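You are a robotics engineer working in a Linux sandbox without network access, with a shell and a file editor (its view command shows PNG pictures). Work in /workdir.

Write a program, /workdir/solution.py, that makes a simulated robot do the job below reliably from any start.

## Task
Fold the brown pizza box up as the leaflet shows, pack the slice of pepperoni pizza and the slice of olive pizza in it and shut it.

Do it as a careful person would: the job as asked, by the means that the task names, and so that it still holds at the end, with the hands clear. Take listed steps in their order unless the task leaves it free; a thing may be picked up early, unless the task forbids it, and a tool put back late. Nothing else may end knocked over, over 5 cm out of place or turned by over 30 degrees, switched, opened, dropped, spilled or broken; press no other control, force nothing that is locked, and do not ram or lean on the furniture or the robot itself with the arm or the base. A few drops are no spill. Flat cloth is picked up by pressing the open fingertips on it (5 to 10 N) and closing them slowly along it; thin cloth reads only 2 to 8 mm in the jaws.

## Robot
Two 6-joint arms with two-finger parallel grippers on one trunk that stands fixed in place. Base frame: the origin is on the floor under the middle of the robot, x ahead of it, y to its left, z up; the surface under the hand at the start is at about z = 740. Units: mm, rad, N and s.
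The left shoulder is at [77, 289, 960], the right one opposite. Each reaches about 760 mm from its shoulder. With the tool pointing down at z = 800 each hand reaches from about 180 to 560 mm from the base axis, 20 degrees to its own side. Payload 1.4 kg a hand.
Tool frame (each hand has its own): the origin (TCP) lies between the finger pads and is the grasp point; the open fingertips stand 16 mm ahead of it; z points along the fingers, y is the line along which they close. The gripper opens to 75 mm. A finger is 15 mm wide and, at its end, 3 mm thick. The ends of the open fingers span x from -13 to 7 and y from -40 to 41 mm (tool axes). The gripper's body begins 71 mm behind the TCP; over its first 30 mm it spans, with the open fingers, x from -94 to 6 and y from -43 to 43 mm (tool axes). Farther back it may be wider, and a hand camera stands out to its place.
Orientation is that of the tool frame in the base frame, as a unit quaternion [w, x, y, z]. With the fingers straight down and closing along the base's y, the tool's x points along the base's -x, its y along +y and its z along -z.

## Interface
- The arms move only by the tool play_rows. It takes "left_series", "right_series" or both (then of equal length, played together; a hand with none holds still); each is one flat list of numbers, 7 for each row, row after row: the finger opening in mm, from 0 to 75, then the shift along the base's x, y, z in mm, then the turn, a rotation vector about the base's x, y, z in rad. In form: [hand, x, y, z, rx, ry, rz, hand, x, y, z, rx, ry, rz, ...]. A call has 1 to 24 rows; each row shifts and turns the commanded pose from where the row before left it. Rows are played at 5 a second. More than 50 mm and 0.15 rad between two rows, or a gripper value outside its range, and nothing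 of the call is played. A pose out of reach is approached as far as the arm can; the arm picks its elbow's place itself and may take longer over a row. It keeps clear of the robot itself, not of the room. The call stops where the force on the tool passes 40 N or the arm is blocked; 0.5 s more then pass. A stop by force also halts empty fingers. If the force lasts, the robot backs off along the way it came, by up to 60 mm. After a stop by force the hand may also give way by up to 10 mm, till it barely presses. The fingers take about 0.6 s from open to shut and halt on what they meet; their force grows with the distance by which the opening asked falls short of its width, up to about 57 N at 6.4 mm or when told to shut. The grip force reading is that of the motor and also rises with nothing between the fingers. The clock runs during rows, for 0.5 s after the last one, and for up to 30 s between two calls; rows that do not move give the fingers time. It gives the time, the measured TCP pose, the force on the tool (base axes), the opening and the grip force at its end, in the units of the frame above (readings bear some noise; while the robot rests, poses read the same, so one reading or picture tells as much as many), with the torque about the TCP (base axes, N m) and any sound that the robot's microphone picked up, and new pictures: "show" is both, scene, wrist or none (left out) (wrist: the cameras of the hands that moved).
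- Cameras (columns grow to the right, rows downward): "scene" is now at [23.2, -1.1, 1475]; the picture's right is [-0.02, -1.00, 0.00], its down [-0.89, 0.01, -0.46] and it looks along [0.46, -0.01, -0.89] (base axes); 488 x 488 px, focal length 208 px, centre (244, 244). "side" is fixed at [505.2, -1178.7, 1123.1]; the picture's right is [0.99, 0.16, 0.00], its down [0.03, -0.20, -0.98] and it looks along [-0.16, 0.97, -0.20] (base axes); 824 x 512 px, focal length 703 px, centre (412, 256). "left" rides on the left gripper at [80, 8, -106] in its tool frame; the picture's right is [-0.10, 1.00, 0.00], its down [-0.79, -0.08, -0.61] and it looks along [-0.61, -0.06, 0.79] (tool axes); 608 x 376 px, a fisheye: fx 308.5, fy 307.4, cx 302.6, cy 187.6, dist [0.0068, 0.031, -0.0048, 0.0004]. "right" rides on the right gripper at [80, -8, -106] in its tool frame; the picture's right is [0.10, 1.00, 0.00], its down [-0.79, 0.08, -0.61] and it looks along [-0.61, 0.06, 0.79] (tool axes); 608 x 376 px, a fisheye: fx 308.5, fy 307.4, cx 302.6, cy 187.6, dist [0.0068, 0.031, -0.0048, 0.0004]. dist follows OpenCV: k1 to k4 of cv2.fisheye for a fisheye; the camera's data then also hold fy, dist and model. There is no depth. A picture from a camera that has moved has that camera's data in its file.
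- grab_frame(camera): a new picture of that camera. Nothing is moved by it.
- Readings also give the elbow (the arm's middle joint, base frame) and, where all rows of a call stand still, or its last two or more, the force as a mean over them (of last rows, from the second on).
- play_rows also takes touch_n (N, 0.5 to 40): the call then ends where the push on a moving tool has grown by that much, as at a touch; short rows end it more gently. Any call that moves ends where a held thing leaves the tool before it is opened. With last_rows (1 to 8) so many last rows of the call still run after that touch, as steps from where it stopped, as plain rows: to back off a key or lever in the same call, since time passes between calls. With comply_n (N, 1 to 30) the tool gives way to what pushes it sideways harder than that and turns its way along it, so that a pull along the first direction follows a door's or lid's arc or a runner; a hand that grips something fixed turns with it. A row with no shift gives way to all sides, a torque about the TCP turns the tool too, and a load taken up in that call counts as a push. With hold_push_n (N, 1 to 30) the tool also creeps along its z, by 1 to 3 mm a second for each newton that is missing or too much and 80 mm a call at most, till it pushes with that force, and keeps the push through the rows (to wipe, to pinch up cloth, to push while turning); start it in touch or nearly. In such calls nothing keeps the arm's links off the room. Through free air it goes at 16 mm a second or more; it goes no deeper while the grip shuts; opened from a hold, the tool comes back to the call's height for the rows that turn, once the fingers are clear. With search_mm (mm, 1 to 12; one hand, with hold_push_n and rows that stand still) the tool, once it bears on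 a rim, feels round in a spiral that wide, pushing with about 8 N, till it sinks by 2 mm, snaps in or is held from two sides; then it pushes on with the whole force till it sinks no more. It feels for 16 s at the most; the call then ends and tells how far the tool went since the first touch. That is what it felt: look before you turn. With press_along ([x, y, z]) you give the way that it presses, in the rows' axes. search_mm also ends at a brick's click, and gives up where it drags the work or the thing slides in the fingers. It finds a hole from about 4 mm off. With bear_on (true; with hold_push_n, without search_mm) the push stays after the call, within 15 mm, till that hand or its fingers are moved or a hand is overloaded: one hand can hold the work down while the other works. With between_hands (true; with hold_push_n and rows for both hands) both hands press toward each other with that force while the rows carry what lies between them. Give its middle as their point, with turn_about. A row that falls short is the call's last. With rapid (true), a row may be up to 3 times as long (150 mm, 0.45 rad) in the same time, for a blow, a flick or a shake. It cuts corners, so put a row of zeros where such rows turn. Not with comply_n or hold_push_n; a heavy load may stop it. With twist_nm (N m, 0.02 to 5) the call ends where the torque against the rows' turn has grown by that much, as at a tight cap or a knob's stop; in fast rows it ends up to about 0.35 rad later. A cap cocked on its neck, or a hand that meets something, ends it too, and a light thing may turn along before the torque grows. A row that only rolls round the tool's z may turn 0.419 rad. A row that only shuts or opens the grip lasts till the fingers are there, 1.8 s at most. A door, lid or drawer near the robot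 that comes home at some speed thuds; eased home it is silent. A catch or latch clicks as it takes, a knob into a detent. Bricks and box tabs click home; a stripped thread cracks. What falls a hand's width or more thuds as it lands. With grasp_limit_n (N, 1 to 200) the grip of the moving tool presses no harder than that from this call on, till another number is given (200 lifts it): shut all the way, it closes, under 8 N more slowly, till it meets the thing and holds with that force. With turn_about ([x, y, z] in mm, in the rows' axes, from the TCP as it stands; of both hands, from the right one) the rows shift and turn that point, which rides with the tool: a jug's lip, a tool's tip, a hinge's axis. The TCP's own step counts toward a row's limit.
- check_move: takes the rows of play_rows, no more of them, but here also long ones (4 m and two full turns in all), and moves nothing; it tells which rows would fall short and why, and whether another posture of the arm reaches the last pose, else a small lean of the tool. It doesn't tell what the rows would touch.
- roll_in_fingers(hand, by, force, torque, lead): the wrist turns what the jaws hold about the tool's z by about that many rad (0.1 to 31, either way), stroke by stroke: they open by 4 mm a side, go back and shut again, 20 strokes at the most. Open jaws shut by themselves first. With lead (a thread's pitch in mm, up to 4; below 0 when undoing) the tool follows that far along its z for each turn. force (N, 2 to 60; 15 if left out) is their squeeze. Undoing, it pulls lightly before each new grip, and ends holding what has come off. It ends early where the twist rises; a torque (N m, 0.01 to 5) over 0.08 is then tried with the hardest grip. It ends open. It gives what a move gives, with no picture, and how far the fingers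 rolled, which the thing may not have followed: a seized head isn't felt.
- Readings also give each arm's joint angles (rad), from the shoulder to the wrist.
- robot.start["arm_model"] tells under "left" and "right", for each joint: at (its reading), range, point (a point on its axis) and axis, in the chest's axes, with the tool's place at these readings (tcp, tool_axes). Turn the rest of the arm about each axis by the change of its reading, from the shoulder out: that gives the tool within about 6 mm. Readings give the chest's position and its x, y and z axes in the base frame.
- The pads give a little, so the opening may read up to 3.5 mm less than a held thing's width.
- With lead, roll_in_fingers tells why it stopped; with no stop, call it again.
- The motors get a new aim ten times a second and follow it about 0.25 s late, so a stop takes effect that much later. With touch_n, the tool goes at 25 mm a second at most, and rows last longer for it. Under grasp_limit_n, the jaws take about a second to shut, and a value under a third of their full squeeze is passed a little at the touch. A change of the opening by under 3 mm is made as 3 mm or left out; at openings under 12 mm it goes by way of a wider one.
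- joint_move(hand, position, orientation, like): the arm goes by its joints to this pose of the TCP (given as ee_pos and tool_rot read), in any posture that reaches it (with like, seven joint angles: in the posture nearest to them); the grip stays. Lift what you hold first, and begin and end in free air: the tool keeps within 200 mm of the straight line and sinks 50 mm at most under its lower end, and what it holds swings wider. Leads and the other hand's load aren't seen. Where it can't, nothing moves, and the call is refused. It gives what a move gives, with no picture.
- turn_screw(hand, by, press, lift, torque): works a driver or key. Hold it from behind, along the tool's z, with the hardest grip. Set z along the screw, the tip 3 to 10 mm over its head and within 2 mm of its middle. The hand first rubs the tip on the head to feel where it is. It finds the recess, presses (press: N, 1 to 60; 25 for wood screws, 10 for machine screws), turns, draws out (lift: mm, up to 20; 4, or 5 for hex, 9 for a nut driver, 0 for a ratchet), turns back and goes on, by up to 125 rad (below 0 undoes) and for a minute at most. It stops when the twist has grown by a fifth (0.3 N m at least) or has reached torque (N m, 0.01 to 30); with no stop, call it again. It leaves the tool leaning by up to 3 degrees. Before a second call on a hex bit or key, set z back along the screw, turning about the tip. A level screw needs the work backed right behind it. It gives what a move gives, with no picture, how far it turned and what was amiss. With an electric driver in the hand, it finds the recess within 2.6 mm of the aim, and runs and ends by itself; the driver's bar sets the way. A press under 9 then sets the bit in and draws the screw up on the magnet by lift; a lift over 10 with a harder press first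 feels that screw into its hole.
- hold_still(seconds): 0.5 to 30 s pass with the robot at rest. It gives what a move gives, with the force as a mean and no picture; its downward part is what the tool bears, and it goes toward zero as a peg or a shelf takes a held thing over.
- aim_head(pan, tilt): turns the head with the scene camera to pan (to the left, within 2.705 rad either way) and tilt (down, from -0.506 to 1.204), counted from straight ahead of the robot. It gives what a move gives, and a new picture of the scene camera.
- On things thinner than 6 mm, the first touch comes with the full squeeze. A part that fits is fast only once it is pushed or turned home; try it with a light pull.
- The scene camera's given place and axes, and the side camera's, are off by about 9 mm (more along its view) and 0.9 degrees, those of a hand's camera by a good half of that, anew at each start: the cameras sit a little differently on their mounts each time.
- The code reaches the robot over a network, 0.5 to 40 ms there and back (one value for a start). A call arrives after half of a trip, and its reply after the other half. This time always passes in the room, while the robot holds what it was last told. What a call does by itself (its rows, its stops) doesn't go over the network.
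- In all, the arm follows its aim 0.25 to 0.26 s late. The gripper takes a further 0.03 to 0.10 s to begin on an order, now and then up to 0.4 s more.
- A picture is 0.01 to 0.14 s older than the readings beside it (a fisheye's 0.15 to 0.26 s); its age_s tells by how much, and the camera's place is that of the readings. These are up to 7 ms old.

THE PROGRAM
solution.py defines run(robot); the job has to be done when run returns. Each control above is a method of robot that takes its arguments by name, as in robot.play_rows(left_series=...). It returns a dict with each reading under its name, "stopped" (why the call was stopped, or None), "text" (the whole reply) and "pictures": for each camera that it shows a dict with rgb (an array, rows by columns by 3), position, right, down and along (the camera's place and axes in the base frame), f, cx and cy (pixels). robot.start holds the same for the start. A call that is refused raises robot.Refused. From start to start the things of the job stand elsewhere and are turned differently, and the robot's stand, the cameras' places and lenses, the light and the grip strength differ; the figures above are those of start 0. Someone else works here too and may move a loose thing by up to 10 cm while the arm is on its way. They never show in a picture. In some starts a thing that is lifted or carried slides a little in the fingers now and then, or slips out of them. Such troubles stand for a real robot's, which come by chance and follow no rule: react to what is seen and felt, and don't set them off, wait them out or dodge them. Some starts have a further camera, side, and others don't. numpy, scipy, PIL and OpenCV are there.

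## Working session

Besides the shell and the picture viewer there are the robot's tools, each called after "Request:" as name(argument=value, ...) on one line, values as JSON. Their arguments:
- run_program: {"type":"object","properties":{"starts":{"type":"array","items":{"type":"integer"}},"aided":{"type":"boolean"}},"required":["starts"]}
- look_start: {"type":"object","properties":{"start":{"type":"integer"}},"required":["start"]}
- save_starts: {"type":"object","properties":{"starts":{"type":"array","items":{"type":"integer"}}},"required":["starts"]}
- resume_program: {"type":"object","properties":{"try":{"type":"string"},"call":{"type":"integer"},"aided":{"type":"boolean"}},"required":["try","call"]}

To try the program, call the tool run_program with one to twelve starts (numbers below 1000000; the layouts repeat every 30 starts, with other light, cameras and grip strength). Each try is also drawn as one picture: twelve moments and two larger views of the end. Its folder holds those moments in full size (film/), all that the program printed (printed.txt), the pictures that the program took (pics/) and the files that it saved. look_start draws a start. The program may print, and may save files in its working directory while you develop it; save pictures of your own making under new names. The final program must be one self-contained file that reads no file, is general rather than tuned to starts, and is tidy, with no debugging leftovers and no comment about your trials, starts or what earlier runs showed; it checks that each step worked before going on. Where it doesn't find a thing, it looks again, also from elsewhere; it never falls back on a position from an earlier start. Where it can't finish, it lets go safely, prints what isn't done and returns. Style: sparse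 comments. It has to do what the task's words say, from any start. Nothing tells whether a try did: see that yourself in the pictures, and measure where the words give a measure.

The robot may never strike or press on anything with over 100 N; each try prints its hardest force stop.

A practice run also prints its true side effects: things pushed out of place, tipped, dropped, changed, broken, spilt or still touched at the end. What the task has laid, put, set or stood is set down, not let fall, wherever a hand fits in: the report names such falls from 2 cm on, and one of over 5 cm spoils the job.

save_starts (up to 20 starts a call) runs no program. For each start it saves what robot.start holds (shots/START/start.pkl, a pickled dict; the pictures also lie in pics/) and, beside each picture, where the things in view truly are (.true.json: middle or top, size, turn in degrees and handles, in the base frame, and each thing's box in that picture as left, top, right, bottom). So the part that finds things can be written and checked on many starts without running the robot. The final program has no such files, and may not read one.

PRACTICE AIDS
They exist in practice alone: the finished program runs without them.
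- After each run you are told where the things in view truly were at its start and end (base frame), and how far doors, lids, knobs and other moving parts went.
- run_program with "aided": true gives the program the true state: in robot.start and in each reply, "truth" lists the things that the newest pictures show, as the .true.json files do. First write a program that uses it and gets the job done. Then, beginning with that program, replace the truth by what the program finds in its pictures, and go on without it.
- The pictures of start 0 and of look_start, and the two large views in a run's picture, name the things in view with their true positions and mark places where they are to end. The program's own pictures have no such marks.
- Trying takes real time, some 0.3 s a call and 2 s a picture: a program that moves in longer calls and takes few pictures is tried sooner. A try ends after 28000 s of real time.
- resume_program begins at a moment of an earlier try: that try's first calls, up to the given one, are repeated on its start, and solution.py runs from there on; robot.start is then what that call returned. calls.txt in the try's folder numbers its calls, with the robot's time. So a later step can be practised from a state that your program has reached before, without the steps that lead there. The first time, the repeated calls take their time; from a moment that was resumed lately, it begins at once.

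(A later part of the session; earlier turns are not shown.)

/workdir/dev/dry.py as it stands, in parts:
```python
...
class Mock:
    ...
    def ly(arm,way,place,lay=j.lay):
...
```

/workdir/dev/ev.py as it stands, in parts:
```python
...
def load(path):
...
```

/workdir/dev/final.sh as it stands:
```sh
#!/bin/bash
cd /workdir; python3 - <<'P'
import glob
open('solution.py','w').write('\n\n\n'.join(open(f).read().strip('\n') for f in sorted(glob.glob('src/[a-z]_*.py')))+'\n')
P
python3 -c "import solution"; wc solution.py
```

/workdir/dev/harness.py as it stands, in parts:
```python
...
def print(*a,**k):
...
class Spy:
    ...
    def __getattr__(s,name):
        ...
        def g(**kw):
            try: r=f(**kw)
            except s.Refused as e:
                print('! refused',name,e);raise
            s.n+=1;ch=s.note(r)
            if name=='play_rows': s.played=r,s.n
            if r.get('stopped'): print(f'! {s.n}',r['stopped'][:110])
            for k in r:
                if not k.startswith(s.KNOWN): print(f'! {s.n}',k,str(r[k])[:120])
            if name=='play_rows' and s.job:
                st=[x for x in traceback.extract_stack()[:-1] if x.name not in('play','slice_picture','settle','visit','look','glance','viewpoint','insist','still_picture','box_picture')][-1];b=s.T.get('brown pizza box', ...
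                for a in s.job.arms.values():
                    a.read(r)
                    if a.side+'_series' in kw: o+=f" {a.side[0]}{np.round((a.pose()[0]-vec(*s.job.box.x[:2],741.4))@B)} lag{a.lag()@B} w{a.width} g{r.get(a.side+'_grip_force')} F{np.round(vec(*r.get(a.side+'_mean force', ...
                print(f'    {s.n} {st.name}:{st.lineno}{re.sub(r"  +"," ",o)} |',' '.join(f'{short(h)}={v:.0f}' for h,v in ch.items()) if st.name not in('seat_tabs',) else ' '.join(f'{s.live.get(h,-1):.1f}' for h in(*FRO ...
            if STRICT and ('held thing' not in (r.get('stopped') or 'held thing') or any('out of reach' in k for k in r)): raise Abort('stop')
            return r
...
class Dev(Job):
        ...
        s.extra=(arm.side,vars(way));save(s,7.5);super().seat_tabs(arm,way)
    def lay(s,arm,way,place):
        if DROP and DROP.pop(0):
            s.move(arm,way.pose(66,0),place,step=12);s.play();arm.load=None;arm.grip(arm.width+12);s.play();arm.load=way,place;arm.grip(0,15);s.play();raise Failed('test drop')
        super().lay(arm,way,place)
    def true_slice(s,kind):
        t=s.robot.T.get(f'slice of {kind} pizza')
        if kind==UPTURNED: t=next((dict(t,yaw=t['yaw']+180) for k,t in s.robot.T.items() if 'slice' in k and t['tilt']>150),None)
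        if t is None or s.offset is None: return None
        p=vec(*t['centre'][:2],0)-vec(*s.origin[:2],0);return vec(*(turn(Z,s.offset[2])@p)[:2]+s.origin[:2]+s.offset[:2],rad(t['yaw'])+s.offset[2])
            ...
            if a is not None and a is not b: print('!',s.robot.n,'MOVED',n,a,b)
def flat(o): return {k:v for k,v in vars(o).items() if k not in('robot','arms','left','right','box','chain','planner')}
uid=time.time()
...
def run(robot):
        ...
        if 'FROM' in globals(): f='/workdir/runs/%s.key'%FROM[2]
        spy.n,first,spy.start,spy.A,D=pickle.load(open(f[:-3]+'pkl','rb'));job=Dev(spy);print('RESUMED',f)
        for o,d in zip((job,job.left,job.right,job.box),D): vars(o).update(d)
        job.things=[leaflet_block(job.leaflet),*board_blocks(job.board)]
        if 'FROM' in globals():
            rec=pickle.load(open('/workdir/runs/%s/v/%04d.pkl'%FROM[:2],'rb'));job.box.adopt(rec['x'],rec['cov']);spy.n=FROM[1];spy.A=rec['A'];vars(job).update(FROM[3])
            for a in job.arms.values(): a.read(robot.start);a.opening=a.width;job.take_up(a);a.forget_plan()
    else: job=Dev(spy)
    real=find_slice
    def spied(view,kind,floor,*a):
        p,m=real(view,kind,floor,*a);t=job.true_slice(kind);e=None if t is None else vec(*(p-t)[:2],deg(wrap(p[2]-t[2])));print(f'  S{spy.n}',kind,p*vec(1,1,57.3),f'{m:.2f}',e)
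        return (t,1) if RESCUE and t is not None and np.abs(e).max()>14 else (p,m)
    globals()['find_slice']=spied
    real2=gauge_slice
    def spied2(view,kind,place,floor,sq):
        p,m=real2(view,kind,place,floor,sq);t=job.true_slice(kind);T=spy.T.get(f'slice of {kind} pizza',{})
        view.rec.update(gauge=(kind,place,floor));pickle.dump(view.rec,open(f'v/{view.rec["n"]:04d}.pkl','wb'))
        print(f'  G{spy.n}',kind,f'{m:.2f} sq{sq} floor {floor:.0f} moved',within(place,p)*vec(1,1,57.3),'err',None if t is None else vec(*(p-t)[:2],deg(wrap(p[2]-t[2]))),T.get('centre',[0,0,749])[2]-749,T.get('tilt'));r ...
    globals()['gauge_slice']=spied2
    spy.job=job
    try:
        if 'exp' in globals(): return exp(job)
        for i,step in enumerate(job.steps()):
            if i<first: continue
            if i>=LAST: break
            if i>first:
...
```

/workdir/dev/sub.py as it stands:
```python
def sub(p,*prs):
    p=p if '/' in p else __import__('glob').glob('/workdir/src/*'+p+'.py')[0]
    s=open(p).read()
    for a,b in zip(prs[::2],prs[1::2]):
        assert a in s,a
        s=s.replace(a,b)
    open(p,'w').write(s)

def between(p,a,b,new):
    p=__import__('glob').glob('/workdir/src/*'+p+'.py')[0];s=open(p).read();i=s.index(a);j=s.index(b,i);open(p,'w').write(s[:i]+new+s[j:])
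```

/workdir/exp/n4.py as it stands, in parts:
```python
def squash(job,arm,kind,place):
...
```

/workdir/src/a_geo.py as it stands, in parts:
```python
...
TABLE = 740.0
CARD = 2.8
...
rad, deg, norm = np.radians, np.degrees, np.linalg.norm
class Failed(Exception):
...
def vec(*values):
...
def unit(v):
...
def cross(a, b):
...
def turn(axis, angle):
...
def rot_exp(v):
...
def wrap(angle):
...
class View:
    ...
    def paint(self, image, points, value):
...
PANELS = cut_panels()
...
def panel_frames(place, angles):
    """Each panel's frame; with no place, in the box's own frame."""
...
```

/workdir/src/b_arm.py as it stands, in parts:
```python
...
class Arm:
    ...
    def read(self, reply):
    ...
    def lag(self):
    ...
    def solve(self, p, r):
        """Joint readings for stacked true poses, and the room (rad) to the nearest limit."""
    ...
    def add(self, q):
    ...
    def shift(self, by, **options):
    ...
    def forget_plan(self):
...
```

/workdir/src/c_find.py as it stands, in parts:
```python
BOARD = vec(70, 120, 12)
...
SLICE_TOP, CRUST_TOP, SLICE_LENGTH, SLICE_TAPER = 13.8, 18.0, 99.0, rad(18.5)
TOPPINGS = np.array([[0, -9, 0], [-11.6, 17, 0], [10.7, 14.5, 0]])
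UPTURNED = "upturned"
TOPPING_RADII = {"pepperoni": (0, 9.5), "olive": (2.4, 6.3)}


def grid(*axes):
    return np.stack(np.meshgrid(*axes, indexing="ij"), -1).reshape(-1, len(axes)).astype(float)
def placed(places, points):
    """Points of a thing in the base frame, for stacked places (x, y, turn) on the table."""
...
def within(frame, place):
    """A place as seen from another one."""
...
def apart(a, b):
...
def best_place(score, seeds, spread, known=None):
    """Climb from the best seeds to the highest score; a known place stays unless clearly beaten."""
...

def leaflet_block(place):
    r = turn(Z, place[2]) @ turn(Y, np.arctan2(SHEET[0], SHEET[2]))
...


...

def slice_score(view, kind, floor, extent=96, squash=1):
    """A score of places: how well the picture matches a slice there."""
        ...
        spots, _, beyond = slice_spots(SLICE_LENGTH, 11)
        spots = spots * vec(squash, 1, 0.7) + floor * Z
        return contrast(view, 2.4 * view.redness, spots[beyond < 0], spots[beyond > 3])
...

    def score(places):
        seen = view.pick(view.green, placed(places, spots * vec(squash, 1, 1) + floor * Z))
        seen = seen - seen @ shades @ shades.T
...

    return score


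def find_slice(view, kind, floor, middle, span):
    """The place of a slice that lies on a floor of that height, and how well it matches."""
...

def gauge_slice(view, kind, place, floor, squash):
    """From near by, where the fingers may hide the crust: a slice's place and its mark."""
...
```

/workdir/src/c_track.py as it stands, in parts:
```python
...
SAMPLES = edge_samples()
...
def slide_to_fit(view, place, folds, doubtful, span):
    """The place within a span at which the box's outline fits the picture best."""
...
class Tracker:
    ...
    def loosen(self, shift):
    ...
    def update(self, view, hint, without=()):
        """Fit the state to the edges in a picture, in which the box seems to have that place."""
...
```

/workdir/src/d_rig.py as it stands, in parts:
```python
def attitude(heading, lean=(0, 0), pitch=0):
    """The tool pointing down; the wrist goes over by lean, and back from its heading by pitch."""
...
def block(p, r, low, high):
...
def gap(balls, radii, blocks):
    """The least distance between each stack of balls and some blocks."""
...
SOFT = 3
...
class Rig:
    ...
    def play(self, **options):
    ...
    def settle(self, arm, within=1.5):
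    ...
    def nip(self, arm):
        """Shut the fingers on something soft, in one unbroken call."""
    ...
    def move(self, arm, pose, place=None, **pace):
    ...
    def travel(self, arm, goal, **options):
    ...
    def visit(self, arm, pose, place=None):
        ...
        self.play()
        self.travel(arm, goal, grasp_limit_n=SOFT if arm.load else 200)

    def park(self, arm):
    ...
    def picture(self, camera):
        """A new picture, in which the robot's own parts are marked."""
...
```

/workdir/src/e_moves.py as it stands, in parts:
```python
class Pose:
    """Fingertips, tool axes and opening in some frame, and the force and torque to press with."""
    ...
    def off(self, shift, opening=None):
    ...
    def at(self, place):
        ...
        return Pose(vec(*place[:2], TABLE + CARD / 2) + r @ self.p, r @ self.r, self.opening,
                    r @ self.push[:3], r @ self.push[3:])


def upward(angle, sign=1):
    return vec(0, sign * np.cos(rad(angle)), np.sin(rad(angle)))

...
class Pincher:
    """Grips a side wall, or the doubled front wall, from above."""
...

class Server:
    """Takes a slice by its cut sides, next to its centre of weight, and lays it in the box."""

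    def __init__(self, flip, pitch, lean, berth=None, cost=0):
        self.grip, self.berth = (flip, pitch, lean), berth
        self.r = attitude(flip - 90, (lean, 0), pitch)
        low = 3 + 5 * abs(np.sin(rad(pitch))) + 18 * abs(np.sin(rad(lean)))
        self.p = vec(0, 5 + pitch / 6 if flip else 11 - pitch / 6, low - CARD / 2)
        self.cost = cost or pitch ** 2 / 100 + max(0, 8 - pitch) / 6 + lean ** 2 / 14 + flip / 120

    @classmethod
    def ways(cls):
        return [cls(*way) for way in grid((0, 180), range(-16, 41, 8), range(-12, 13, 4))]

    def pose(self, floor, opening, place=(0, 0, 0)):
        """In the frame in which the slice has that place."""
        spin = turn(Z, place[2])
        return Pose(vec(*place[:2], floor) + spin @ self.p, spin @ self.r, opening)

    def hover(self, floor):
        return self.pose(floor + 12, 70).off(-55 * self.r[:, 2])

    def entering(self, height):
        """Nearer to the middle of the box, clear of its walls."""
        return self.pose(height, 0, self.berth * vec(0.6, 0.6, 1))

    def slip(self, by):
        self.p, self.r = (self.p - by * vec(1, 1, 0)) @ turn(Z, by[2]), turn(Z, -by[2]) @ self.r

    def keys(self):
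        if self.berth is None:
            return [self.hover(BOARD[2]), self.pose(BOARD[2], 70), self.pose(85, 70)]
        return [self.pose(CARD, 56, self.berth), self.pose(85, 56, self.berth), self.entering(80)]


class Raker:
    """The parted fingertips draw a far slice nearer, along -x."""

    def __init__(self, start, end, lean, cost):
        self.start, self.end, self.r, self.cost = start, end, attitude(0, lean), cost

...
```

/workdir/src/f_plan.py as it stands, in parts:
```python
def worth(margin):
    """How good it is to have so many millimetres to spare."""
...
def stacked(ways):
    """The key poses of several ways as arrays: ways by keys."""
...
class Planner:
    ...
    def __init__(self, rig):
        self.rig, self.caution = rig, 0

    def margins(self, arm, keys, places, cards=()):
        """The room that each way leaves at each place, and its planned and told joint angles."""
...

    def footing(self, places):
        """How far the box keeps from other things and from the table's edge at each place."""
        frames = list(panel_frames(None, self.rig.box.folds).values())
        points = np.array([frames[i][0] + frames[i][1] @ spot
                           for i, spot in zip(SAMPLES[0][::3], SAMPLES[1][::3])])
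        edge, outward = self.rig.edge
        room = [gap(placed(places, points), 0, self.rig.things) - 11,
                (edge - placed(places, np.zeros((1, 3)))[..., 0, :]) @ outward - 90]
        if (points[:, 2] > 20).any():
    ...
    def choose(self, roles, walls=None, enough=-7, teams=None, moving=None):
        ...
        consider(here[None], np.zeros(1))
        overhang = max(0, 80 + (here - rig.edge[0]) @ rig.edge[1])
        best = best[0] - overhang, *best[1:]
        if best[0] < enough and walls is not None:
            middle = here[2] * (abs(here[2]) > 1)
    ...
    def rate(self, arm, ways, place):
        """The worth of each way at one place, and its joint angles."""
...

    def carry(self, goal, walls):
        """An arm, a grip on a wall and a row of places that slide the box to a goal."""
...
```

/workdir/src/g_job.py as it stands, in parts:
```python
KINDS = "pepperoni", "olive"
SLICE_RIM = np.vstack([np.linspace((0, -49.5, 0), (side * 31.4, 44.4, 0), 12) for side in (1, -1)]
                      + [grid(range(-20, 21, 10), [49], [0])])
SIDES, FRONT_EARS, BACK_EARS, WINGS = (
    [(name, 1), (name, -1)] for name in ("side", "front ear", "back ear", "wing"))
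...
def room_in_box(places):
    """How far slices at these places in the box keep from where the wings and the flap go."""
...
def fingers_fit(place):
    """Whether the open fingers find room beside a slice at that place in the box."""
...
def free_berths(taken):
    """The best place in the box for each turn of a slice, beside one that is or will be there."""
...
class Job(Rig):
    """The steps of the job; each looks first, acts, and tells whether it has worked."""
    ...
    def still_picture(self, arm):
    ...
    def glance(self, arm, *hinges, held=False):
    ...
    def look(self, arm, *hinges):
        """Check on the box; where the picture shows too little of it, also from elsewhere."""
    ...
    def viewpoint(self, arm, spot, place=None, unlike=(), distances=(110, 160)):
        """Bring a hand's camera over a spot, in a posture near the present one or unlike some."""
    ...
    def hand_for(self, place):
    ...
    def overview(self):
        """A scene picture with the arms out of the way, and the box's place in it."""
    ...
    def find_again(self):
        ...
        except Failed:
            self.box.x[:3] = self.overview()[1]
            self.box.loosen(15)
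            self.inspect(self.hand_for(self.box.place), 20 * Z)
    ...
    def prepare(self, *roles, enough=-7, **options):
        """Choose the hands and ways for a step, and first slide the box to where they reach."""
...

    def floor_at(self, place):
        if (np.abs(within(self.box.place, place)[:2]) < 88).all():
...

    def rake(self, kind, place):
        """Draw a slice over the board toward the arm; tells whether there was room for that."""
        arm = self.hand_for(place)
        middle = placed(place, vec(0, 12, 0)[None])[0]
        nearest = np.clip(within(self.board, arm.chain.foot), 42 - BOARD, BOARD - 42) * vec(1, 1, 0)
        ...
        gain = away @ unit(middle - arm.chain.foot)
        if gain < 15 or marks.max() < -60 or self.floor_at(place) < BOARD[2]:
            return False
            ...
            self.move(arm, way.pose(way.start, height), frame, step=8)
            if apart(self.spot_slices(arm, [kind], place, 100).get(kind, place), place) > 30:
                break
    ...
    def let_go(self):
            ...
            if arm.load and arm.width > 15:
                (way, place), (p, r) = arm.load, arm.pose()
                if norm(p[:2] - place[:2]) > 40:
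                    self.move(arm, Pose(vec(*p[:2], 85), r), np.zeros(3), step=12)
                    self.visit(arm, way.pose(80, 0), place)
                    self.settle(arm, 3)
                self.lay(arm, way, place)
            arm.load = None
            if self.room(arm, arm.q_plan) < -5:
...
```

```bash
cd /workdir && cat > /tmp/e1.py <<'E'
exec(open('/workdir/dev/sub.py').read())
sub('find',
'''UPTURNED = "upturned"
''','''UPTURNED = "upturned"
LEVEL = np.eye(3)
# How a slice lies: its place, the height of its underside there, and its tilt or squash.
Lie = namedtuple("Lie", "place floor shape", defaults=[LEVEL])
''',
'def slice_score(view, kind, floor, extent=96, squash=1):','def slice_score(view, kind, floor, shape=LEVEL, extent=96):',
'spots = spots * vec(squash, 1, 0.7) + floor * Z','spots = spots * vec(1, 1, 0.7) @ shape.T + floor * Z',
'placed(places, spots * vec(squash, 1, 1) + floor * Z)','placed(places, spots @ shape.T + floor * Z)',
'''def leaflet_block(place):''','''def finger_block(place):
    """The room that the fingers need round a slice."""
    return block(vec(*place[:2], TABLE), turn(Z, place[2]), (-54, -52, -150), (54, 56, 150))


def leaflet_block(place):''')
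s=open('/workdir/src/c_find.py').read()
s=s[:s.index('def gauge_slice')]+'''def gauge_slice(view, kind, lies, extent=96):
    """The best match near some ways in which a slice may lie, and its mark."""
    around, fits = grid(*[np.arange(-21, 22, 3)] * 2, rad([-10, 0, 10])), []
    for place, floor, shape in lies:
        score = slice_score(view, kind, floor, shape, extent)
        found, mark = best_place(score, place + around, vec(1.5, 1.5, 0.05))
        fits.append((Lie(found, floor, shape), mark))
    return max(fits, key=lambda fit: fit[1])
'''
open('/workdir/src/c_find.py','w').write(s)

between('moves','class Server:','class Raker:','''class Server:
    """Takes a slice by its cut sides, next to its centre of weight, and lays it in the box."""

    OVER_WALLS, OVER_SLICES = 66, 42

    def __init__(self, flip, pitch, lean, lie=None, berth=None, cost=0):
        self.grip, self.lie, self.berth = (flip, pitch, lean), lie, berth
        self.r = attitude(flip - 90, (lean, 0), pitch)
        low = 3 + 5 * abs(np.sin(rad(pitch))) + 18 * abs(np.sin(rad(lean)))
        self.p = vec(0, 5 + pitch / 6 if flip else 11 - pitch / 6, low - CARD / 2)
        self.cost = cost or pitch ** 2 / 100 + max(0, 8 - pitch) / 6 + lean ** 2 / 14 + flip / 120

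    @classmethod
    def ways(cls, lie):
        return [cls(*way, lie) for way in grid((0, 180), range(-16, 41, 8), range(-12, 13, 4))]

    def pose(self, floor, opening, place=(0, 0, 0), tilt=LEVEL):
        """In the frame in which the slice has that place."""
        spin = turn(Z, place[2]) @ tilt
        return Pose(vec(*place[:2], floor) + spin @ self.p, spin @ self.r, opening)

    def over(self, lie, height, opening):
        return self.pose(lie.floor + height, opening, tilt=lie.shape)

    def hover(self, lie):
        pose = self.over(lie, 12, 70)
        return pose.off(-55 * pose.r[:, 2])

    def entry(self):
        """A place nearer to the middle of the box, well clear of its walls."""
        return self.berth * vec(0.5, 0.5, 1)

    def slip(self, by):
        self.p, self.r = (self.p - by * vec(1, 1, 0)) @ turn(Z, by[2]), turn(Z, -by[2]) @ self.r

    def keys(self):
        if self.lie:
            return [self.hover(self.lie), self.over(self.lie, 0, 70), self.pose(75, 70)]
        return [self.pose(CARD, 56, self.berth), self.pose(85, 56, self.berth),
                self.pose(self.OVER_SLICES, 56, self.entry())]


''')
sub('moves','''                    r @ self.push[:3], r @ self.push[3:])
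''','''                    r @ self.push[:3], r @ self.push[3:])

    def keys(self):
        return [self]
''')

sub('plan','''    def footing(self, places):
        """How far the box keeps from other things and from the table's edge at each place."""
        frames = list(panel_frames(None, self.rig.box.folds).values())
        points = np.array([frames[i][0] + frames[i][1] @ spot
                           for i, spot in zip(SAMPLES[0][::3], SAMPLES[1][::3])])
        edge, outward = self.rig.edge
        room = [gap(placed(places, points), 0, self.rig.things) - 11,
''','''    def card_points(self):
        frames = list(panel_frames(None, self.rig.box.folds).values())
        return np.array([frames[i][0] + frames[i][1] @ spot
                         for i, spot in zip(SAMPLES[0][::3], SAMPLES[1][::3])])

    def footing(self, places):
        """How far the box keeps from other things and from the table's edge at each place."""
        points, (edge, outward) = self.card_points(), self.rig.edge
        room = [gap(placed(places, points), 0, self.rig.things + self.kept_free) - 11,
''',
'self.rig, self.caution = rig, 0','self.rig, self.caution, self.kept_free = rig, 0, []',
'''        overhang = max(0, 80 + (here - rig.edge[0]) @ rig.edge[1])
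        best = best[0] - overhang, *best[1:]
''','''        overhang = 80 + (here - rig.edge[0]) @ rig.edge[1]
        in_the_way = -4 * gap(placed(here, self.card_points()), 0, self.kept_free)
        best = best[0] - max(0, overhang, in_the_way), *best[1:]
''',
'''    def carry(self, goal, walls):''','''    def passage(self, arm, pose, start, end):
        """Where a thing that is held level in that pose is best turned on its way: early."""
        last = pose.at(end)
        spins = arm.pose(np.linspace(arm.q_plan, arm.solve(last.p, last.r)[0], 9))[1] @ pose.r.T
        angles = np.unwrap(np.arctan2(spins[:, 1, 0], spins[:, 0, 0]))
        whole = vec(*(end - start)[:2], angles[-1] - angles[0])
        options = grid(np.arange(0, 0.9, 0.2), (1, 0.7, 0.4, 0.1), range(-80, 81, 40))
        vias = start + whole * options[:, [0, 0, 1]] + options[:, 2:] * unit(cross(whole, Z))
        paths = np.r_[np.linspace(start, vias, 7), np.linspace(vias, start + whole, 7)]
        margin = self.margins(arm, stacked([pose]), paths.reshape(-1, 3))[0].reshape(len(paths), -1)
        via = vias[(worth(margin.min(0)) - np.abs(options - Y) @ vec(5, 8, 0.1)).argmax()]
        if margin.min(0).max() <= -5:
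            raise Failed("there is no way to carry the slice")
        return np.linspace(start, via, 4)[1:]

    def carry(self, goal, walls):''')

between('job','    def floor_at(self, place):','    def rake(self, kind, place):','''    def lies(self, place):
        """How a slice at about that place may lie: flat, or tipped over the board's edge."""
        if (np.abs(within(self.box.place, place)[:2]) < 88).all():
            return [Lie(place, CARD)]
        on_board = within(self.board, place)
        weight = placed(on_board, SLICE_WEIGHT[None])[0, :2]
        axis = (np.abs(weight) - BOARD[:2]).argmax()
        outward = np.sign(weight[axis]) * turn(Z, on_board[2])[axis]
        beyond = abs(weight[axis]) - BOARD[axis]
        rim = beyond + (SLICE_RIM - SLICE_WEIGHT) @ outward
        lies = [Lie(place, BOARD[2])] * int(beyond < 10) + [Lie(place, 0)] * int(rim.min() > -10)
        if beyond > -10 and rim.min() < 10:
            fall = BOARD[2] / (rim.max() - min(beyond, 0))
            floor = fall * (SLICE_RIM @ outward).max()
            lies.append(Lie(place, floor, rot_exp(fall * cross(Z, outward))))
        return lies

    def slice_picture(self, arm):
        """A hand's picture, without the red of the box's shaded walls and of upright slices."""
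        view = self.still_picture(arm)
        for name, (p, r) in list(self.box.frames().items())[1:]:
            view.paint(view.redness, p + PANELS[name][3] @ r.T, 0)
        for place, floor, _ in (self.slices[kind] for kind in KINDS if kind in self.slices):
            view.paint(view.redness, placed(place, 1.1 * SLICE_RIM + (floor + SLICE_TOP) * Z), 0)
        return view

    def spot_slices(self, arm, kinds, near, span):
        view, found = self.slice_picture(arm), {}
        for kind in kinds:
            place, _ = find_slice(view, kind, self.lies(near)[0].floor, near, span)
            known = [self.slices[kind]] if kind in self.slices else []
            lie, mark = gauge_slice(view, kind, self.lies(place) + known)
            rivals = [slice_score(view, other, *lie[1:])(lie.place)
                      for other in KINDS if other != kind]
            if mark > max(0.64, *rivals):
                found[kind] = lie
        return found

    def find_slices(self):
        """Look for the slices on the board, in the box, and on the table round them."""
        ends = [self.board + turn(Z, self.board[2]) @ (far * Y) for far in (70, -70)]
        between = [self.board + (self.box.place - self.board) * share for share in (0.35, 0.65)]
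        likely = [self.board, self.box.place][::-1 if self.laid else 1]
        self.slices, tried = {}, []
        for again, spot in enumerate([*likely, *ends, *between] * 2):
            arm = self.hand_for(spot)
            self.park(self.other(arm))
            with suppress(OutOfReach):
                self.viewpoint(arm, 20 * Z, spot, tried * (again > 5), (140, 190))
                kinds = [*KINDS, UPTURNED] if again > 5 or UPTURNED in self.laid else KINDS
                missing = [kind for kind in kinds if kind not in self.slices]
                found = self.spot_slices(arm, missing, spot, 140)
                if any(lie.floor == CARD for lie in found.values()):
                    self.glance(arm)
                self.slices.update(found)
                tried.append(arm.q)
            if len(self.slices) >= len(KINDS):
                break
        return dict(list(self.slices.items())[:len(KINDS)])

    def pack(self):
        lies = self.find_slices()
        inside = {kind: within(self.box.place, lie.place) for kind, lie in lies.items()}
        packed = [kind for kind in lies if room_in_box(inside[kind]) > -1
                  and (kind in self.laid or not fingers_fit(inside[kind]))]
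        self.planner.kept_free = [finger_block(place) for place, floor, _ in lies.values()
                                  if floor != CARD]
        if len(packed) == len(KINDS):
            return True
        kinds = [kind for kind in lies if kind not in packed]
        if not kinds:
            self.give_way()
            raise Failed("a slice isn't in sight")
        kinds = [kind for kind in kinds if lies[kind].floor == CARD] or kinds
        berths = free_berths(inside[packed[0]] if packed else None)
        if not berths:
            berths, kinds = free_berths(None), packed
        grips = {kind: Server.ways(lies[kind]) for kind in kinds}
        marks = {(arm, kind): self.planner.rate(arm, grips[kind], lies[kind].place)[0]
                 for arm in self.arms.values() for kind in kinds}
        arm, kind = max(marks, key=lambda key: marks[key].max() + 2 * self.random.random()
                        - norm(inside[key[1]][:2]) / 30)
        best = marks[arm, kind].max()
        if best < -11 and any(self.rake(far, lies[far])
                              for far in sorted(kinds, key=lambda k: lies[k].place[0])):
            return False
        ways = [Server(*grip.grip, berth=berth, cost=-mark - room / 2) for berth, room in berths
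                for grip, mark in zip(grips[kind], marks[arm, kind]) if mark > best - 7]
        if not ways:
            raise Failed("a slice is out of reach")
        self.serve(*self.prepare(ways, enough=-8, teams=[(arm,)]), kind, lies[kind])
        return False

    def give_way(self):
        """Slide the box away from the board, in case a slice leans on its wall."""
        toward = unit((self.board - self.box.place) * vec(1, 1, 0))
        if self.planner.caution < 12:
            self.planner.kept_free = [finger_block(self.box.place + 95 * toward)]
            with suppress(OutOfReach):
                self.prepare(Pincher.ways(self.walls))

    def sight(self, arm, kind, lies):
        """How a slice lies that is so near to the fingers that they may hide its crust."""
        view = self.still_picture(arm) if arm.load else self.slice_picture(arm)
        found, mark = gauge_slice(view, kind, lies, 76)
        if mark < 0.69 - self.planner.caution / 100 or norm((found.place - lies[0].place)[:2]) > 18:
            raise Failed("the slice has moved")
        return found

    def held(self, arm, way):
        """Where the slice in a hand ought to be."""
        p, r = arm.pose()
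        spin = r @ way.r.T
        (x, y, z), angle = p - spin @ way.p, np.arctan2(spin[1, 0], spin[0, 0])
        return Lie(vec(x, y, angle), z - TABLE, turn(Z, -angle) @ spin)

    def check_hold(self, arm, way, kind, allowed=20):
        """Note how far the slice has slid in the fingers, unless the camera sees it edge on."""
        self.play()
        if way.grip[1] < 20:
            place, floor, tilt = self.held(arm, way)
            squashed = [Lie(place, floor, tilt * vec(width, 1, 1)) for width in (0.9, 0.83)]
            slid = within(place, self.sight(arm, kind, squashed).place)
            way.slip(slid)
            if abs(slid[1]) > allowed:
                raise Failed("the slice hangs loose")

    def serve(self, arm, way, kind, seen):
        self.visit(arm, way.hover(seen), seen.place)
        lie = self.spot_slices(arm, [kind], seen.place, 100).get(kind)
        if lie is None or apart(seen.place, lie.place) > 35:
            return
        self.take(arm, way, kind, lie)
        box = self.box
        if lie.floor != CARD and not self.planner.caution:
            place = slide_to_fit(self.picture("scene"), box.place, box.folds, (), 126)
            if apart(place, box.place) > 22:
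                raise Failed("the box has moved")
        self.ferry(arm, way, box.place + turn(Z, box.place[2]) @ way.entry())
        self.look(arm)
        with suppress(Failed):
            self.check_hold(arm, way, kind)
        if arm.width < 15:
            raise Failed("the slice has slipped out")
        self.move(arm, way.pose(37, 0, way.berth), step=5)
        self.settle(arm, 3.5)
        self.lay(arm, way, Lie(box.place + turn(Z, box.place[2]) @ way.berth, CARD))
        self.laid.add(kind)
        box.loosen(3)
        self.glance(arm)

    def take(self, arm, way, kind, lie):
        gape = 57 if lie.floor == CARD and not way.grip[0] else 65
        for height in (32, 18):
            self.move(arm, way.over(lie, height, gape), lie.place, step=10)
            self.settle(arm, 2)
            lie = self.sight(arm, kind, self.lies(lie.place))
        self.move(arm, way.over(lie, 15, gape), lie.place)
        self.move(arm, way.over(lie, 0, gape), lie.place, step=4)
        self.settle(arm, 2.5)
        if arm.lag()[2] < 0:
            arm.shift((arm.lag()[2] - 1) * Z, rows=3)
        self.laid.discard(kind)
        self.nip(arm)
        # Fingertips that drag on the board stop short of the slice.
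        self.move(arm, way.over(lie, 4, 0), lie.place, rows=3)
        self.nip(arm)
        if arm.width < 20:
            raise Failed("the fingers missed the slice")
        arm.load = way, lie
        self.move(arm, way.over(lie, 20, 0), lie.place, step=4)
        self.check_hold(arm, way, kind, 5.5 + self.planner.caution / 2)

    def ferry(self, arm, way, end):
        """Carry a slice level and no higher than the walls ask for, so that it can't fall far."""
        start, high = self.held(arm, way).place, way.pose(way.OVER_WALLS, 0)
        for place in (start, *self.planner.passage(arm, high, start, end)):
            self.move(arm, high, place, step=14 if place is start else 40)
        self.play()
        self.move(arm, high, end, step=40)
        self.move(arm, way.pose(way.OVER_SLICES, 0), end, step=9)

    def lay(self, arm, way, lie):
        arm.load = way, lie
        self.move(arm, way.over(lie, 14, 0), lie.place, step=8)
        self.settle(arm, 3)
        self.move(arm, way.over(lie, 1, 0), lie.place, step=3)
        self.play()
        arm.load = None
        arm.grip(arm.width + 12)
        self.play()
        self.move(arm, way.over(lie, 20, arm.opening), lie.place, step=7)
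        self.move(arm, way.pose(80, arm.opening), lie.place, step=15)

''')
sub('job',
'''    def rake(self, kind, place):
        """Draw a slice over the board toward the arm; tells whether there was room for that."""
        arm = self.hand_for(place)
''','''    def rake(self, kind, lie):
        """Draw a slice over the board toward the arm; tells whether there was room for that."""
        place, arm = lie.place, self.hand_for(lie.place)
''',
'or self.floor_at(place) < BOARD[2]:','or lie.floor != BOARD[2]:',
'''            if apart(self.spot_slices(arm, [kind], place, 100).get(kind, place), place) > 30:''',
'''            if apart(self.spot_slices(arm, [kind], place, 100).get(kind, lie).place, place) > 30:''',
'''                (way, place), (p, r) = arm.load, arm.pose()
                if norm(p[:2] - place[:2]) > 40:
                    self.move(arm, Pose(vec(*p[:2], 85), r), np.zeros(3), step=12)
                    self.visit(arm, way.pose(80, 0), place)
                    self.settle(arm, 3)
                self.lay(arm, way, place)
''','''                way, lie = arm.load
                if apart(self.held(arm, way).place, lie.place) > 30:
                    self.ferry(arm, way, lie.place)
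                    self.settle(arm, 3)
                self.lay(arm, way, lie)
''',
'''SIDES, FRONT_EARS, BACK_EARS, WINGS = (''','''SLICE_WEIGHT = vec(0, 17, 0)
SIDES, FRONT_EARS, BACK_EARS, WINGS = (''',
'''            self.box.x[:3] = self.overview()[1]
''','''            self.box.x[:3] = slide_to_fit(self.overview()[0], self.box.place, self.box.folds, (), 140)
''')
sub('rig','self.travel(arm, goal, grasp_limit_n=SOFT if arm.load else 200)','self.travel(arm, goal, grasp_limit_n=200)')
E
python3 /tmp/e1.py && cat dev/dry.py && grep -n "class Viewer" -A22 src/e_moves.py
```

```text
"""Kinematic dry run: vision replaced by expectations."""
import sys,os,pickle;sys.path.insert(0,'/workdir');os.makedirs('/tmp/dry',exist_ok=True);os.chdir('/tmp/dry');open('log.txt','w')
import solution as S,numpy as np,traceback,time
W=pickle.load(open('/workdir/dev/worlds2.pkl','rb'))
class Mock:
    class Refused(Exception): pass
    n=rows=0
    def reply(s,cam=None):
        r={'stopped':None,'text':'','clock':1.0,'pictures':{},'heard':'click'};s.n+=1
        for n,a in s.job.arms.items(): r.update({n+'_joint angles':np.insert(a.q_plan,2,0),n+'_width':max(a.opening,s.w),n+'_force':[0,0,0],n+'_grip_force':0})
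        if cam: r['pictures'][cam]=s.start['pictures'][cam]
        return r
    def play_rows(s,**k): s.rows+=max(len(v)//7 for n,v in k.items() if 'series' in n);return s.reply()
    def grab_frame(s,camera): return s.reply(camera)
for k in map(int,sys.argv[1:]):
    w=W[k];m=Mock();m.w=2;m.start=pickle.load(open(f'/workdir/shots/{k}/start.pkl','rb'));j=m.job=S.Job(m);t0=time.time()
    S.Tracker.update=S.Tracker.calibrate=S.Tracker.see_fingertips=S.Job.track=lambda *a,**k:1
    S.Tracker.recognise=lambda t,v,st,h:([t.expect(h,*a) for h,a in st[0].items()],st[0])[1]
    S.find_box=lambda *a:(w['box'].copy(),1);S.find_board=lambda *a:(w['board'],1);S.find_leaflet=lambda *a:(w['leaflet'],1);S.find_table_edge=lambda *a:w['edges'][0]
    j.spot_slices=lambda arm,kinds,*a:{k:w['slices'][S.KINDS.index(k)].copy() for k in kinds};j.sight=lambda arm,kind,place,floor:place
    def rk(kind,place,rake=j.rake):
        ok=rake(kind,place);p=w['slices'][S.KINDS.index(kind)];nc.append('rake' if ok else 'norake')
        if ok:
            near=np.clip(S.within(w['board'],j.hand_for(p).chain.foot),42-S.BOARD,S.BOARD-42)*(1,1,0);d=S.placed(w['board'],near[None])[0]-S.placed(p,12*S.Y[None])[0]
            p[:2]+=(S.unit(d)*min(110,S.norm(d)))[:2]
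        return ok
    def sv(arm,way,*a,serve=j.serve): nc.append(arm.side[0]+'%d/%d/%d'%way.grip);serve(arm,way,*a)
    j.serve=sv
    def ly(arm,way,place,lay=j.lay):
        i=int(np.argmin([S.apart(p,arm.load[1]) for p in w['slices']]));lay(arm,way,place);w['slices'][i]=place
    j.rake,j.lay=rk,ly;w['slices']=list(w['slices'])
    nc=[]
    def cr(arm,way,path,car=j.carry):
        nc.append(i);car(arm,way,path)
        for n,p in enumerate(w['slices']):
            q=S.within(path[0],p)
            if i==14 and np.abs(q[:2]).max()<80: w['slices'][n]=path[-1]+S.turn(S.Z,path[-1][2])@q
    j.carry=cr
    def lg(*a): raise
    j.report=lg;j.covered=lambda a:True
    try:
        for i,st in enumerate(j.steps()):
            if i==14: pickle.dump([{k:v for k,v in vars(o).items() if not callable(v) and k not in('robot','arms','left','right','box','chain','planner')} for o in(j,j.left,j.right,j.box)],open(f'p{k}.pkl','wb')) if not os.environ.get('PACK') else [vars(o).update(d) for o,d in zip((j,j.left,j.right,j.box),pickle.load(open(f'p{k}.pkl','rb')))]
            if i<14 and os.environ.get('PACK'): continue
            m.w=43 if 'pack' in st[0] else 1
            if not j.achieve(*st[1:]): raise S.Failed(st[0])
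        print(k,'ok',m.n,m.rows,nc,round(time.time()-t0),flush=True)
    except S.Failed as e: print(k,'step',i,e,[f'{x.name}:{x.lineno}' for x in traceback.extract_tb(e.__traceback__)][-5:],flush=True)
430:class Viewer:
431-    """The hand's camera looks down at a spot."""
432-
433-    def __init__(self, pose, cost):
434-        self.pose, self.cost = pose, cost
435-
436-    @classmethod
437-    def ways(cls, spot, distances):
438-        tools = [(attitude(heading, lean), norm(lean) / 8)
439-                 for heading in range(0, 360, 30) for lean in Presser.LEANS]
440-        return [cls(Pose(spot + r @ vec(0.42 * far - 28, 0, -far), r, 75), cost + far / 40)
441-                for r, cost in tools for far in distances if r[2] @ vec(0.4, 0, -0.92) > 0.7]
442-
443-    def keys(self):
444-        return [self.pose]
```

```bash
cd /workdir && cat > /tmp/e2.py <<'E'
exec(open('/workdir/dev/sub.py').read())
sub('job','''            self.box.x[:3] = slide_to_fit(self.overview()[0], self.box.place, self.box.folds, (), 140)
''','''            scene, place = self.overview()
            if abs(wrap(place[2] - self.box.place[2])) > 1:
                place = self.box.place
            self.box.x[:3] = slide_to_fit(scene, place, self.box.folds, (), 126)
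''')
s=open('/workdir/dev/harness.py').read()
i=s.index('    def lay(s,arm,way,place):');j=s.index('    def true_slice')
s=s[:i]+'''    def ferry(s,arm,way,end):
        super().ferry(arm,way,end)
        if DROP:
            d=DROP.pop(0)
            if d is not None:
                P=[]
                for q,_ in arm.rows:
                    p,r=arm.pose(q);P.append(p-r@way.r.T@(way.p-SLICE_WEIGHT))
                P=np.array(P)*vec(1,1,0)
                far=(np.abs((P-s.board)@turn(Z,s.board[2]))-BOARD)[:,:2].max(1) if d[0]=='b' else 88-np.abs((P-s.box.place)@turn(Z,s.box.place[2]))[:,:2].max(1)
                k=int(np.argmax(far>d[1]));t=np.clip((d[1]-far[k-1])/(far[k]-far[k-1]),0,1) if k else 1
                q=arm.rows[k-1][0]*(1-t)+arm.rows[k][0]*t;arm.rows=arm.rows[:k]+[(q,0)];s.play();load=arm.load;arm.load=None;arm.forget_plan();arm.grip(arm.width+9);s.play();arm.load=load;arm.grip(0,15);s.play()
                print('  DROPPED',d,[(k,t['centre'],t['yaw'],t['tilt']) for k,t in s.robot.T.items() if 'slice' in k]);raise Failed('test drop')
        if FINE=='cross':
            while arm.rows:
                rest=arm.rows[2:];del arm.rows[2:];Job.play(s);arm.rows=rest
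                print('  X',[(t['centre'][2]-749,t['tilt']) for k,t in s.robot.T.items() if 'slice' in k and t['centre'][2]>775])
'''+s[j:]
i=s.index('    real=find_slice');j=s.index('    spy.job=job')
s=s[:i]+'''    real2=gauge_slice
    def spied2(view,kind,lies,extent=96):
        l,m=real2(view,kind,lies,extent);t=job.true_slice(kind);T=spy.T.get(f'slice of {kind} pizza',{});p=l.place
        view.rec.update(gauge=(kind,[tuple(v) for v in lies]));pickle.dump(view.rec,open(f'v/{view.rec["n"]:04d}.pkl','wb'))
        print(f'  {"SG"[extent<90]}{spy.n}',kind,f'{m:.2f} of{len(lies)} floor {l.floor:.0f} tilt {deg(np.arccos(min(1,l.shape[2,2]))):.0f}',*(('moved',within(lies[0].place,p)*vec(1,1,57.3)) if extent<90 else (p*vec(1,1,57.3),)),'err',None if t is None else vec(*(p-t)[:2],deg(wrap(p[2]-t[2]))),T.get('centre',[0,0,749])[2]-749,T.get('tilt'));return l,m
    globals()['gauge_slice']=spied2
'''+s[j:]
s=s.replace("def flat(o): return {k:v for k,v in vars(o).items() if","def flat(o): return {k:({a:tuple(b) for a,b in v.items()} if k=='slices' else v) for k,v in vars(o).items() if")
s=s.replace("*map(int,b.get('centre',[])),b.get('yaw'),b.get('tilt'))","*map(int,b.get('centre',[])),b.get('yaw'),b.get('tilt'),*[f\"H{t['centre'][2]-749:.0f}/{t['tilt']}\" for k,t in s.T.items() if 'slice' in k and t['centre'][2]>770])")
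open('/workdir/dev/harness.py','w').write(s)
sub('/workdir/dev/dry.py',
"{k:w['slices'][S.KINDS.index(k)].copy() for k in kinds};j.sight=lambda arm,kind,place,floor:place",
"{k:j.lies(w['slices'][S.KINDS.index(k)].copy())[0] for k in kinds};j.sight=lambda arm,kind,lies:lies[0];S.slide_to_fit=lambda v,p,*a:p",
'''    def ly(arm,way,place,lay=j.lay):
        i=int(np.argmin([S.apart(p,arm.load[1]) for p in w['slices']]));lay(arm,way,place);w['slices'][i]=place
''','''    def ly(arm,way,lie,lay=j.lay):
        i=int(np.argmin([S.apart(p,arm.load[1].place) for p in w['slices']]));lay(arm,way,lie);w['slices'][i]=lie.place
    def ps(arm,pose,start,end,f=j.planner.passage):
        o=f(arm,pose,start,end);nc.append('via%d,%d/%d,%d'%(S.norm((o[-1]-start)[:2]),S.deg((o[-1]-start)[2]),S.norm((end-o[-1])[:2]),S.deg(S.wrap((end-o[-1])[2]))));return o
    j.planner.passage=ps
''')
E
python3 /tmp/e2.py && grep -n "^def unit" -A2 src/a_geo.py && dev/final.sh && python3 dev/lint.py && ls /tmp/dry | head -40 | tr '\n' ' ' && export OMP_NUM_THREADS=1 && (PACK=1 timeout 500 python3 dev/dry.py $(ls /tmp/dry | grep -o '^p[0-9]*' | tr -d p | sort -n))
```

```text
43:def unit(v):
44-    return v / (norm(v, axis=-1, keepdims=True) + 1e-12)
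45-
  2842  15426 129816 solution.py
attrs never read []
{100: 0, 105: 0, 110: 0, 115: 0, 120: 0}
b100.pkl back.pkl be+.pkl be-.pkl bent.pkl clamp.pkl ears.pkl ears0.pkl far.pkl fe+.pkl fe-.pkl flap.pkl flat.pkl free.pkl front.pkl hook.pkl jam.pkl l60.pkl l66.pkl latched.pkl lifted.pkl log.txt over.pkl p0.pkl p1.pkl p10.pkl p11.pkl p12.pkl p13.pkl p14.pkl p15.pkl p16.pkl p17.pkl p18.pkl p19.pkl p2.pkl p20.pkl p21.pkl p22.pkl p23.pkl 0 ok 102 742 [14, 'r0/8/-4', 'via0,13/324,0', 14, 'r180/16/-4', 'via79,164/316,0'] 5
1 ok 101 714 [14, 'r0/8/-4', 'via0,1/319,0', 14, 'r180/16/-4', 'via67,147/268,0'] 5
2 ok 87 705 ['r180/16/4', 'via0,77/340,0', 'rake', 'r0/24/-4', 'via0,75/365,0'] 4
3 ok 115 813 [14, 'r0/8/-4', 'via0,-86/248,0', 14, 'r180/0/4', 'via0,-90/317,0', 15] 6
4 ok 103 720 [14, 'r0/8/-4', 'via0,-19/335,0', 14, 'r180/8/-4', 'via79,132/318,0'] 4
5 ok 88 595 ['r0/8/-8', 'via0,-17/394,0', 14, 'r180/16/-4', 'via194,130/291,0'] 3
6 ok 105 728 [14, 'r0/8/4', 'via0,137/227,0', 14, 'r180/8/-8', 'via61,137/246,0'] 5
7 ok 100 692 [14, 'r0/8/-4', 'via0,-88/362,0', 14, 'r180/16/-4', 'via73,56/293,0'] 5
8 ok 102 702 [14, 'r0/8/-4', 'via0,-6/200,0', 14, 'r180/8/-4', 'via0,153/297,0'] 5
9 ok 112 782 [14, 'r0/8/-4', 'via0,38/356,0', 14, 'r180/16/-4', 'via82,172/329,0', 15] 5
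10 ok 101 744 [14, 'r0/8/4', 'via0,108/287,0', 14, 'r180/16/-4', 'via71,105/286,0'] 4
11 ok 115 824 [14, 'r0/8/-4', 'via0,-75/264,0', 14, 'r180/0/4', 'via0,-88/348,0', 15] 6
12 ok 102 726 [14, 'r0/8/-4', 'via0,-128/289,0', 14, 'r0/-8/0', 'via0,19/219,0'] 5
13 ok 100 706 [14, 'r0/8/-4', 'via0,-29/255,0', 14, 'r180/16/-4', 'via0,112/336,0'] 5
14 ok 114 796 [14, 'r0/0/-4', 'via0,-44/238,0', 14, 'r180/16/-4', 'via0,98/326,0', 15] 6
15 ok 102 714 [14, 'r0/8/-4', 'via0,-120/222,0', 14, 'r180/8/-4', 'via0,23/210,0'] 4
16 ok 99 761 ['r180/16/4', 'via0,64/324,0', 'rake', 14, 'r0/16/-4', 'via0,67/324,0'] 4
17 ok 113 790 [14, 'r0/8/-4', 'via0,-9/277,0', 14, 'r180/16/-4', 'via0,133/350,0', 15] 5
18 ok 99 769 ['r0/16/0', 'via0,18/275,0', 'rake', 14, 'r180/16/0', 'via0,12/239,0'] 4
19 ok 113 796 [14, 'r0/8/4', 'via0,104/195,0', 14, 'r180/24/0', 'via0,50/276,0', 15] 5
20 ok 101 731 [14, 'r0/16/0', 'via115,122/172,0', 14, 'r180/16/-4', 'via0,123/334,0'] 4
21 ok 100 707 [14, 'r0/8/-4', 'via0,-101/223,0', 14, 'r180/16/-4', 'via0,45/265,0'] 5
22 ok 78 587 ['r0/8/0', 'via63,135/255,0', 'r180/8/-8', 'via167,137/251,0'] 3
23 ok 102 736 [14, 'r0/8/-4', 'via0,36/294,0', 14, 'r0/0/-4', 'via0,-169/345,0'] 5
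24 ok 102 719 [14, 'r0/8/-4', 'via0,-33/232,0', 14, 'r180/8/-4', 'via0,113/315,0'] 5
25 ok 89 624 ['r0/8/4', 'via0,108/291,0', 14, 'r180/8/-4', 'via0,81/350,35'] 4
26 ok 115 810 [14, 'r0/8/-4', 'via0,-95/303,0', 14, 'r180/16/-4', 'via0,51/384,0', 15] 6
27 ok 97 715 ['r0/8/4', 'via0,25/358,0', 'rake', 14, 'r0/0/0', 'via0,32/336,0'] 5
28 ok 101 722 [14, 'r0/8/4', 'via55,30/221,0', 14, 'r0/8/-4', 'via0,23/219,0'] 5
29 ok 101 715 [14, 'r0/8/4', 'via69,63/277,0', 14, 'r180/16/-4', 'via146,60/219,0'] 5
```

```bash
cd /workdir && cat > /tmp/t2.py <<'E'
exec(open('/workdir/dev/ev.py').read())
np.set_printoptions(precision=1,suppress=True)
for i,near in (('117:219:744',None),('117:219:748',vec(326,-294,rad(-150)))):
    job,v,rec=load(i);arm=job.arms[rec['cam']]
    if near is None: job.slices={}
    t=rec['T']['slice of olive pizza'];print(i,t['centre'],t['yaw'],t['tilt'],'board',job.board*vec(1,1,57.3),rec['T']['wooden serving board']['centre'],rec['offset'])
    v=job.slice_picture(arm)
    for l in job.lies(vec(326,-294,rad(-146))):
        for ext in (96,76):
            f,m=gauge_slice(v,'olive',[l],ext);print('   ',round(l.floor,1),round(deg(np.arccos(l.shape[2,2]))),f.place*vec(1,1,57.3),round(m,2))
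    f=job.spot_slices(arm,['olive'],job.board if near is None else near,140 if near is None else 100);print(f);job.slices.update(f)
E
python3 /tmp/t2.py; cat > /tmp/t3.py <<'E'
exec(open('/workdir/dev/ev.py').read())
np.set_printoptions(precision=0,suppress=True)
seen=set()
for p in paths('117*')+paths('104*')+paths('092*'):
    rec=pickle.load(open(p,'rb'));k=p.split('/')[3]
    if 'gauge' not in rec or k in seen or 'wooden serving board' not in rec['T']: continue
    kind,place,floor=rec['gauge']
    if floor!=12: continue
    seen.add(k);b=rec['T']['wooden serving board'];s=rec['T'][f'slice of {kind} pizza']
    B=vec(*b['centre'][:2],rad(b['yaw']));E=rec['board'].copy()
    if abs(wrap(E[2]-B[2]))>2: E[2]+=np.pi
    print(k[9:],(within(E,place)-within(B,vec(*s['centre'][:2],0)))[:2],round(deg(wrap(E[2]-B[2])),1),end='; ')
E
python3 /tmp/t3.py
```

```text
117:219:744 [333.0, -290.0, 764.0] -144.0 18 board [ 292.6 -240.8  119.2] [304.0, -234.0, 746.0] [-8.4 -3.2  0. ]
    12.0 0 [ 326.  -294.4 -149.8] 0.72
    12.0 0 [ 325.9 -295.  -148.1] 0.79
    14.0 16 [ 324.  -292.1 -145.5] 0.87
    14.0 16 [ 324.3 -292.2 -145.8] 0.89
{'olive': Lie(place=array([ 323.6, -292.1,   -2.5]), floor=np.float64(13.961295465942209), shape=array([[ 1. , -0. ,  0. ],
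       [-0. ,  1. ,  0.3],
       [-0. , -0.3,  1. ]]))}
117:219:748 [333.0, -290.0, 764.0] -144.0 18 board [ 292.6 -240.8  119.2] [304.0, -234.0, 746.0] [-8.4 -3.2  0. ]
    12.0 0 [ 317.8 -279.  -140. ] 0.42
    12.0 0 [ 318.1 -279.7 -139.3] 0.5
    14.0 16 [ 321.1 -298.4 -143. ] 0.85
    14.0 16 [ 321.2 -298.5 -143. ] 0.87
{'olive': Lie(place=array([ 321.2, -298.5,   -2.5]), floor=np.float64(13.961295465942209), shape=array([[ 1. , -0. ,  0. ],
       [-0. ,  1. ,  0.3],
       [-0. , -0.3,  1. ]]))}
212 [ 7. -2.] -2.9; 215 [ 6. -0.] -2.1; 219 [0. 1.] -0.8; 223 [ 3. -6.] 2.1; 226 [-3.  3.] 0.8; 228 [-1. -2.] 2.6; 234 [0. 3.] 0.5; 235 [-0.  8.] -0.2; 236 [1. 5.] 0.6; 237 [2. 6.] -2.6; 238 [-1. -8.] -0.1; 239 [-2. -7.] 0.9; 223 [-10.  23.] 2.1; 226 [-2.  3.] 0.8; 227 [-5. -5.] 3.5; 229 [-3. -3.] 0.5; 230 [-1. -8.] 1.5; 231 [ 2. -7.] 0.2; 232 [ 3. -2.] 1.8; 110 [ -5. -12.] 0.5; 111 [ 4. -4.] -2.3; 112 [ 3. -5.] 0.2; 113 [ 3. -2.] -0.6; 114 [1. 1.] -0.2; 115 [5. 6.] 0.3; 116 [-0.  5.] 0.4; 117 [4. 1.] -2.9; 118 [-6. -7.] -0.5; 119 [ 3. -3.] 1.4; 129 [1. 6.] 1.5; 131 [4. 1.] 2.8; 
```

```bash
cd /workdir && python3 - <<'E'
exec(open('/workdir/dev/sub.py').read())
sub('job','int(beyond < 10) + [Lie(place, 0)] * int(rim.min() > -10)','int(beyond < 12) + [Lie(place, 0)] * int(rim.min() > -12)','beyond > -10 and rim.min() < 10','beyond > -12 and rim.min() < 12')
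E
cat dev/mk.sh; dev/mk.sh "STRICT=0;RESCUE=0;LAST=15;DROP=[('b',15),None,('w',-45),None];FINE='cross'"
```

```text
#!/bin/bash
# usage: mk.sh 'STRICT=1;RESCUE=1;LAST=99'
cd /workdir; { echo "import os;os.environ['OPENBLAS_NUM_THREADS']='1'"; for f in src/[a-y]_*.py dev/harness.py; do cat $f; echo; echo; done; echo "STRICT=1;RESCUE=1;LAST=99;FINE=0;FAILAT=[];DROP=[];$1"; } > solution.py; python3 -c "import solution"
```

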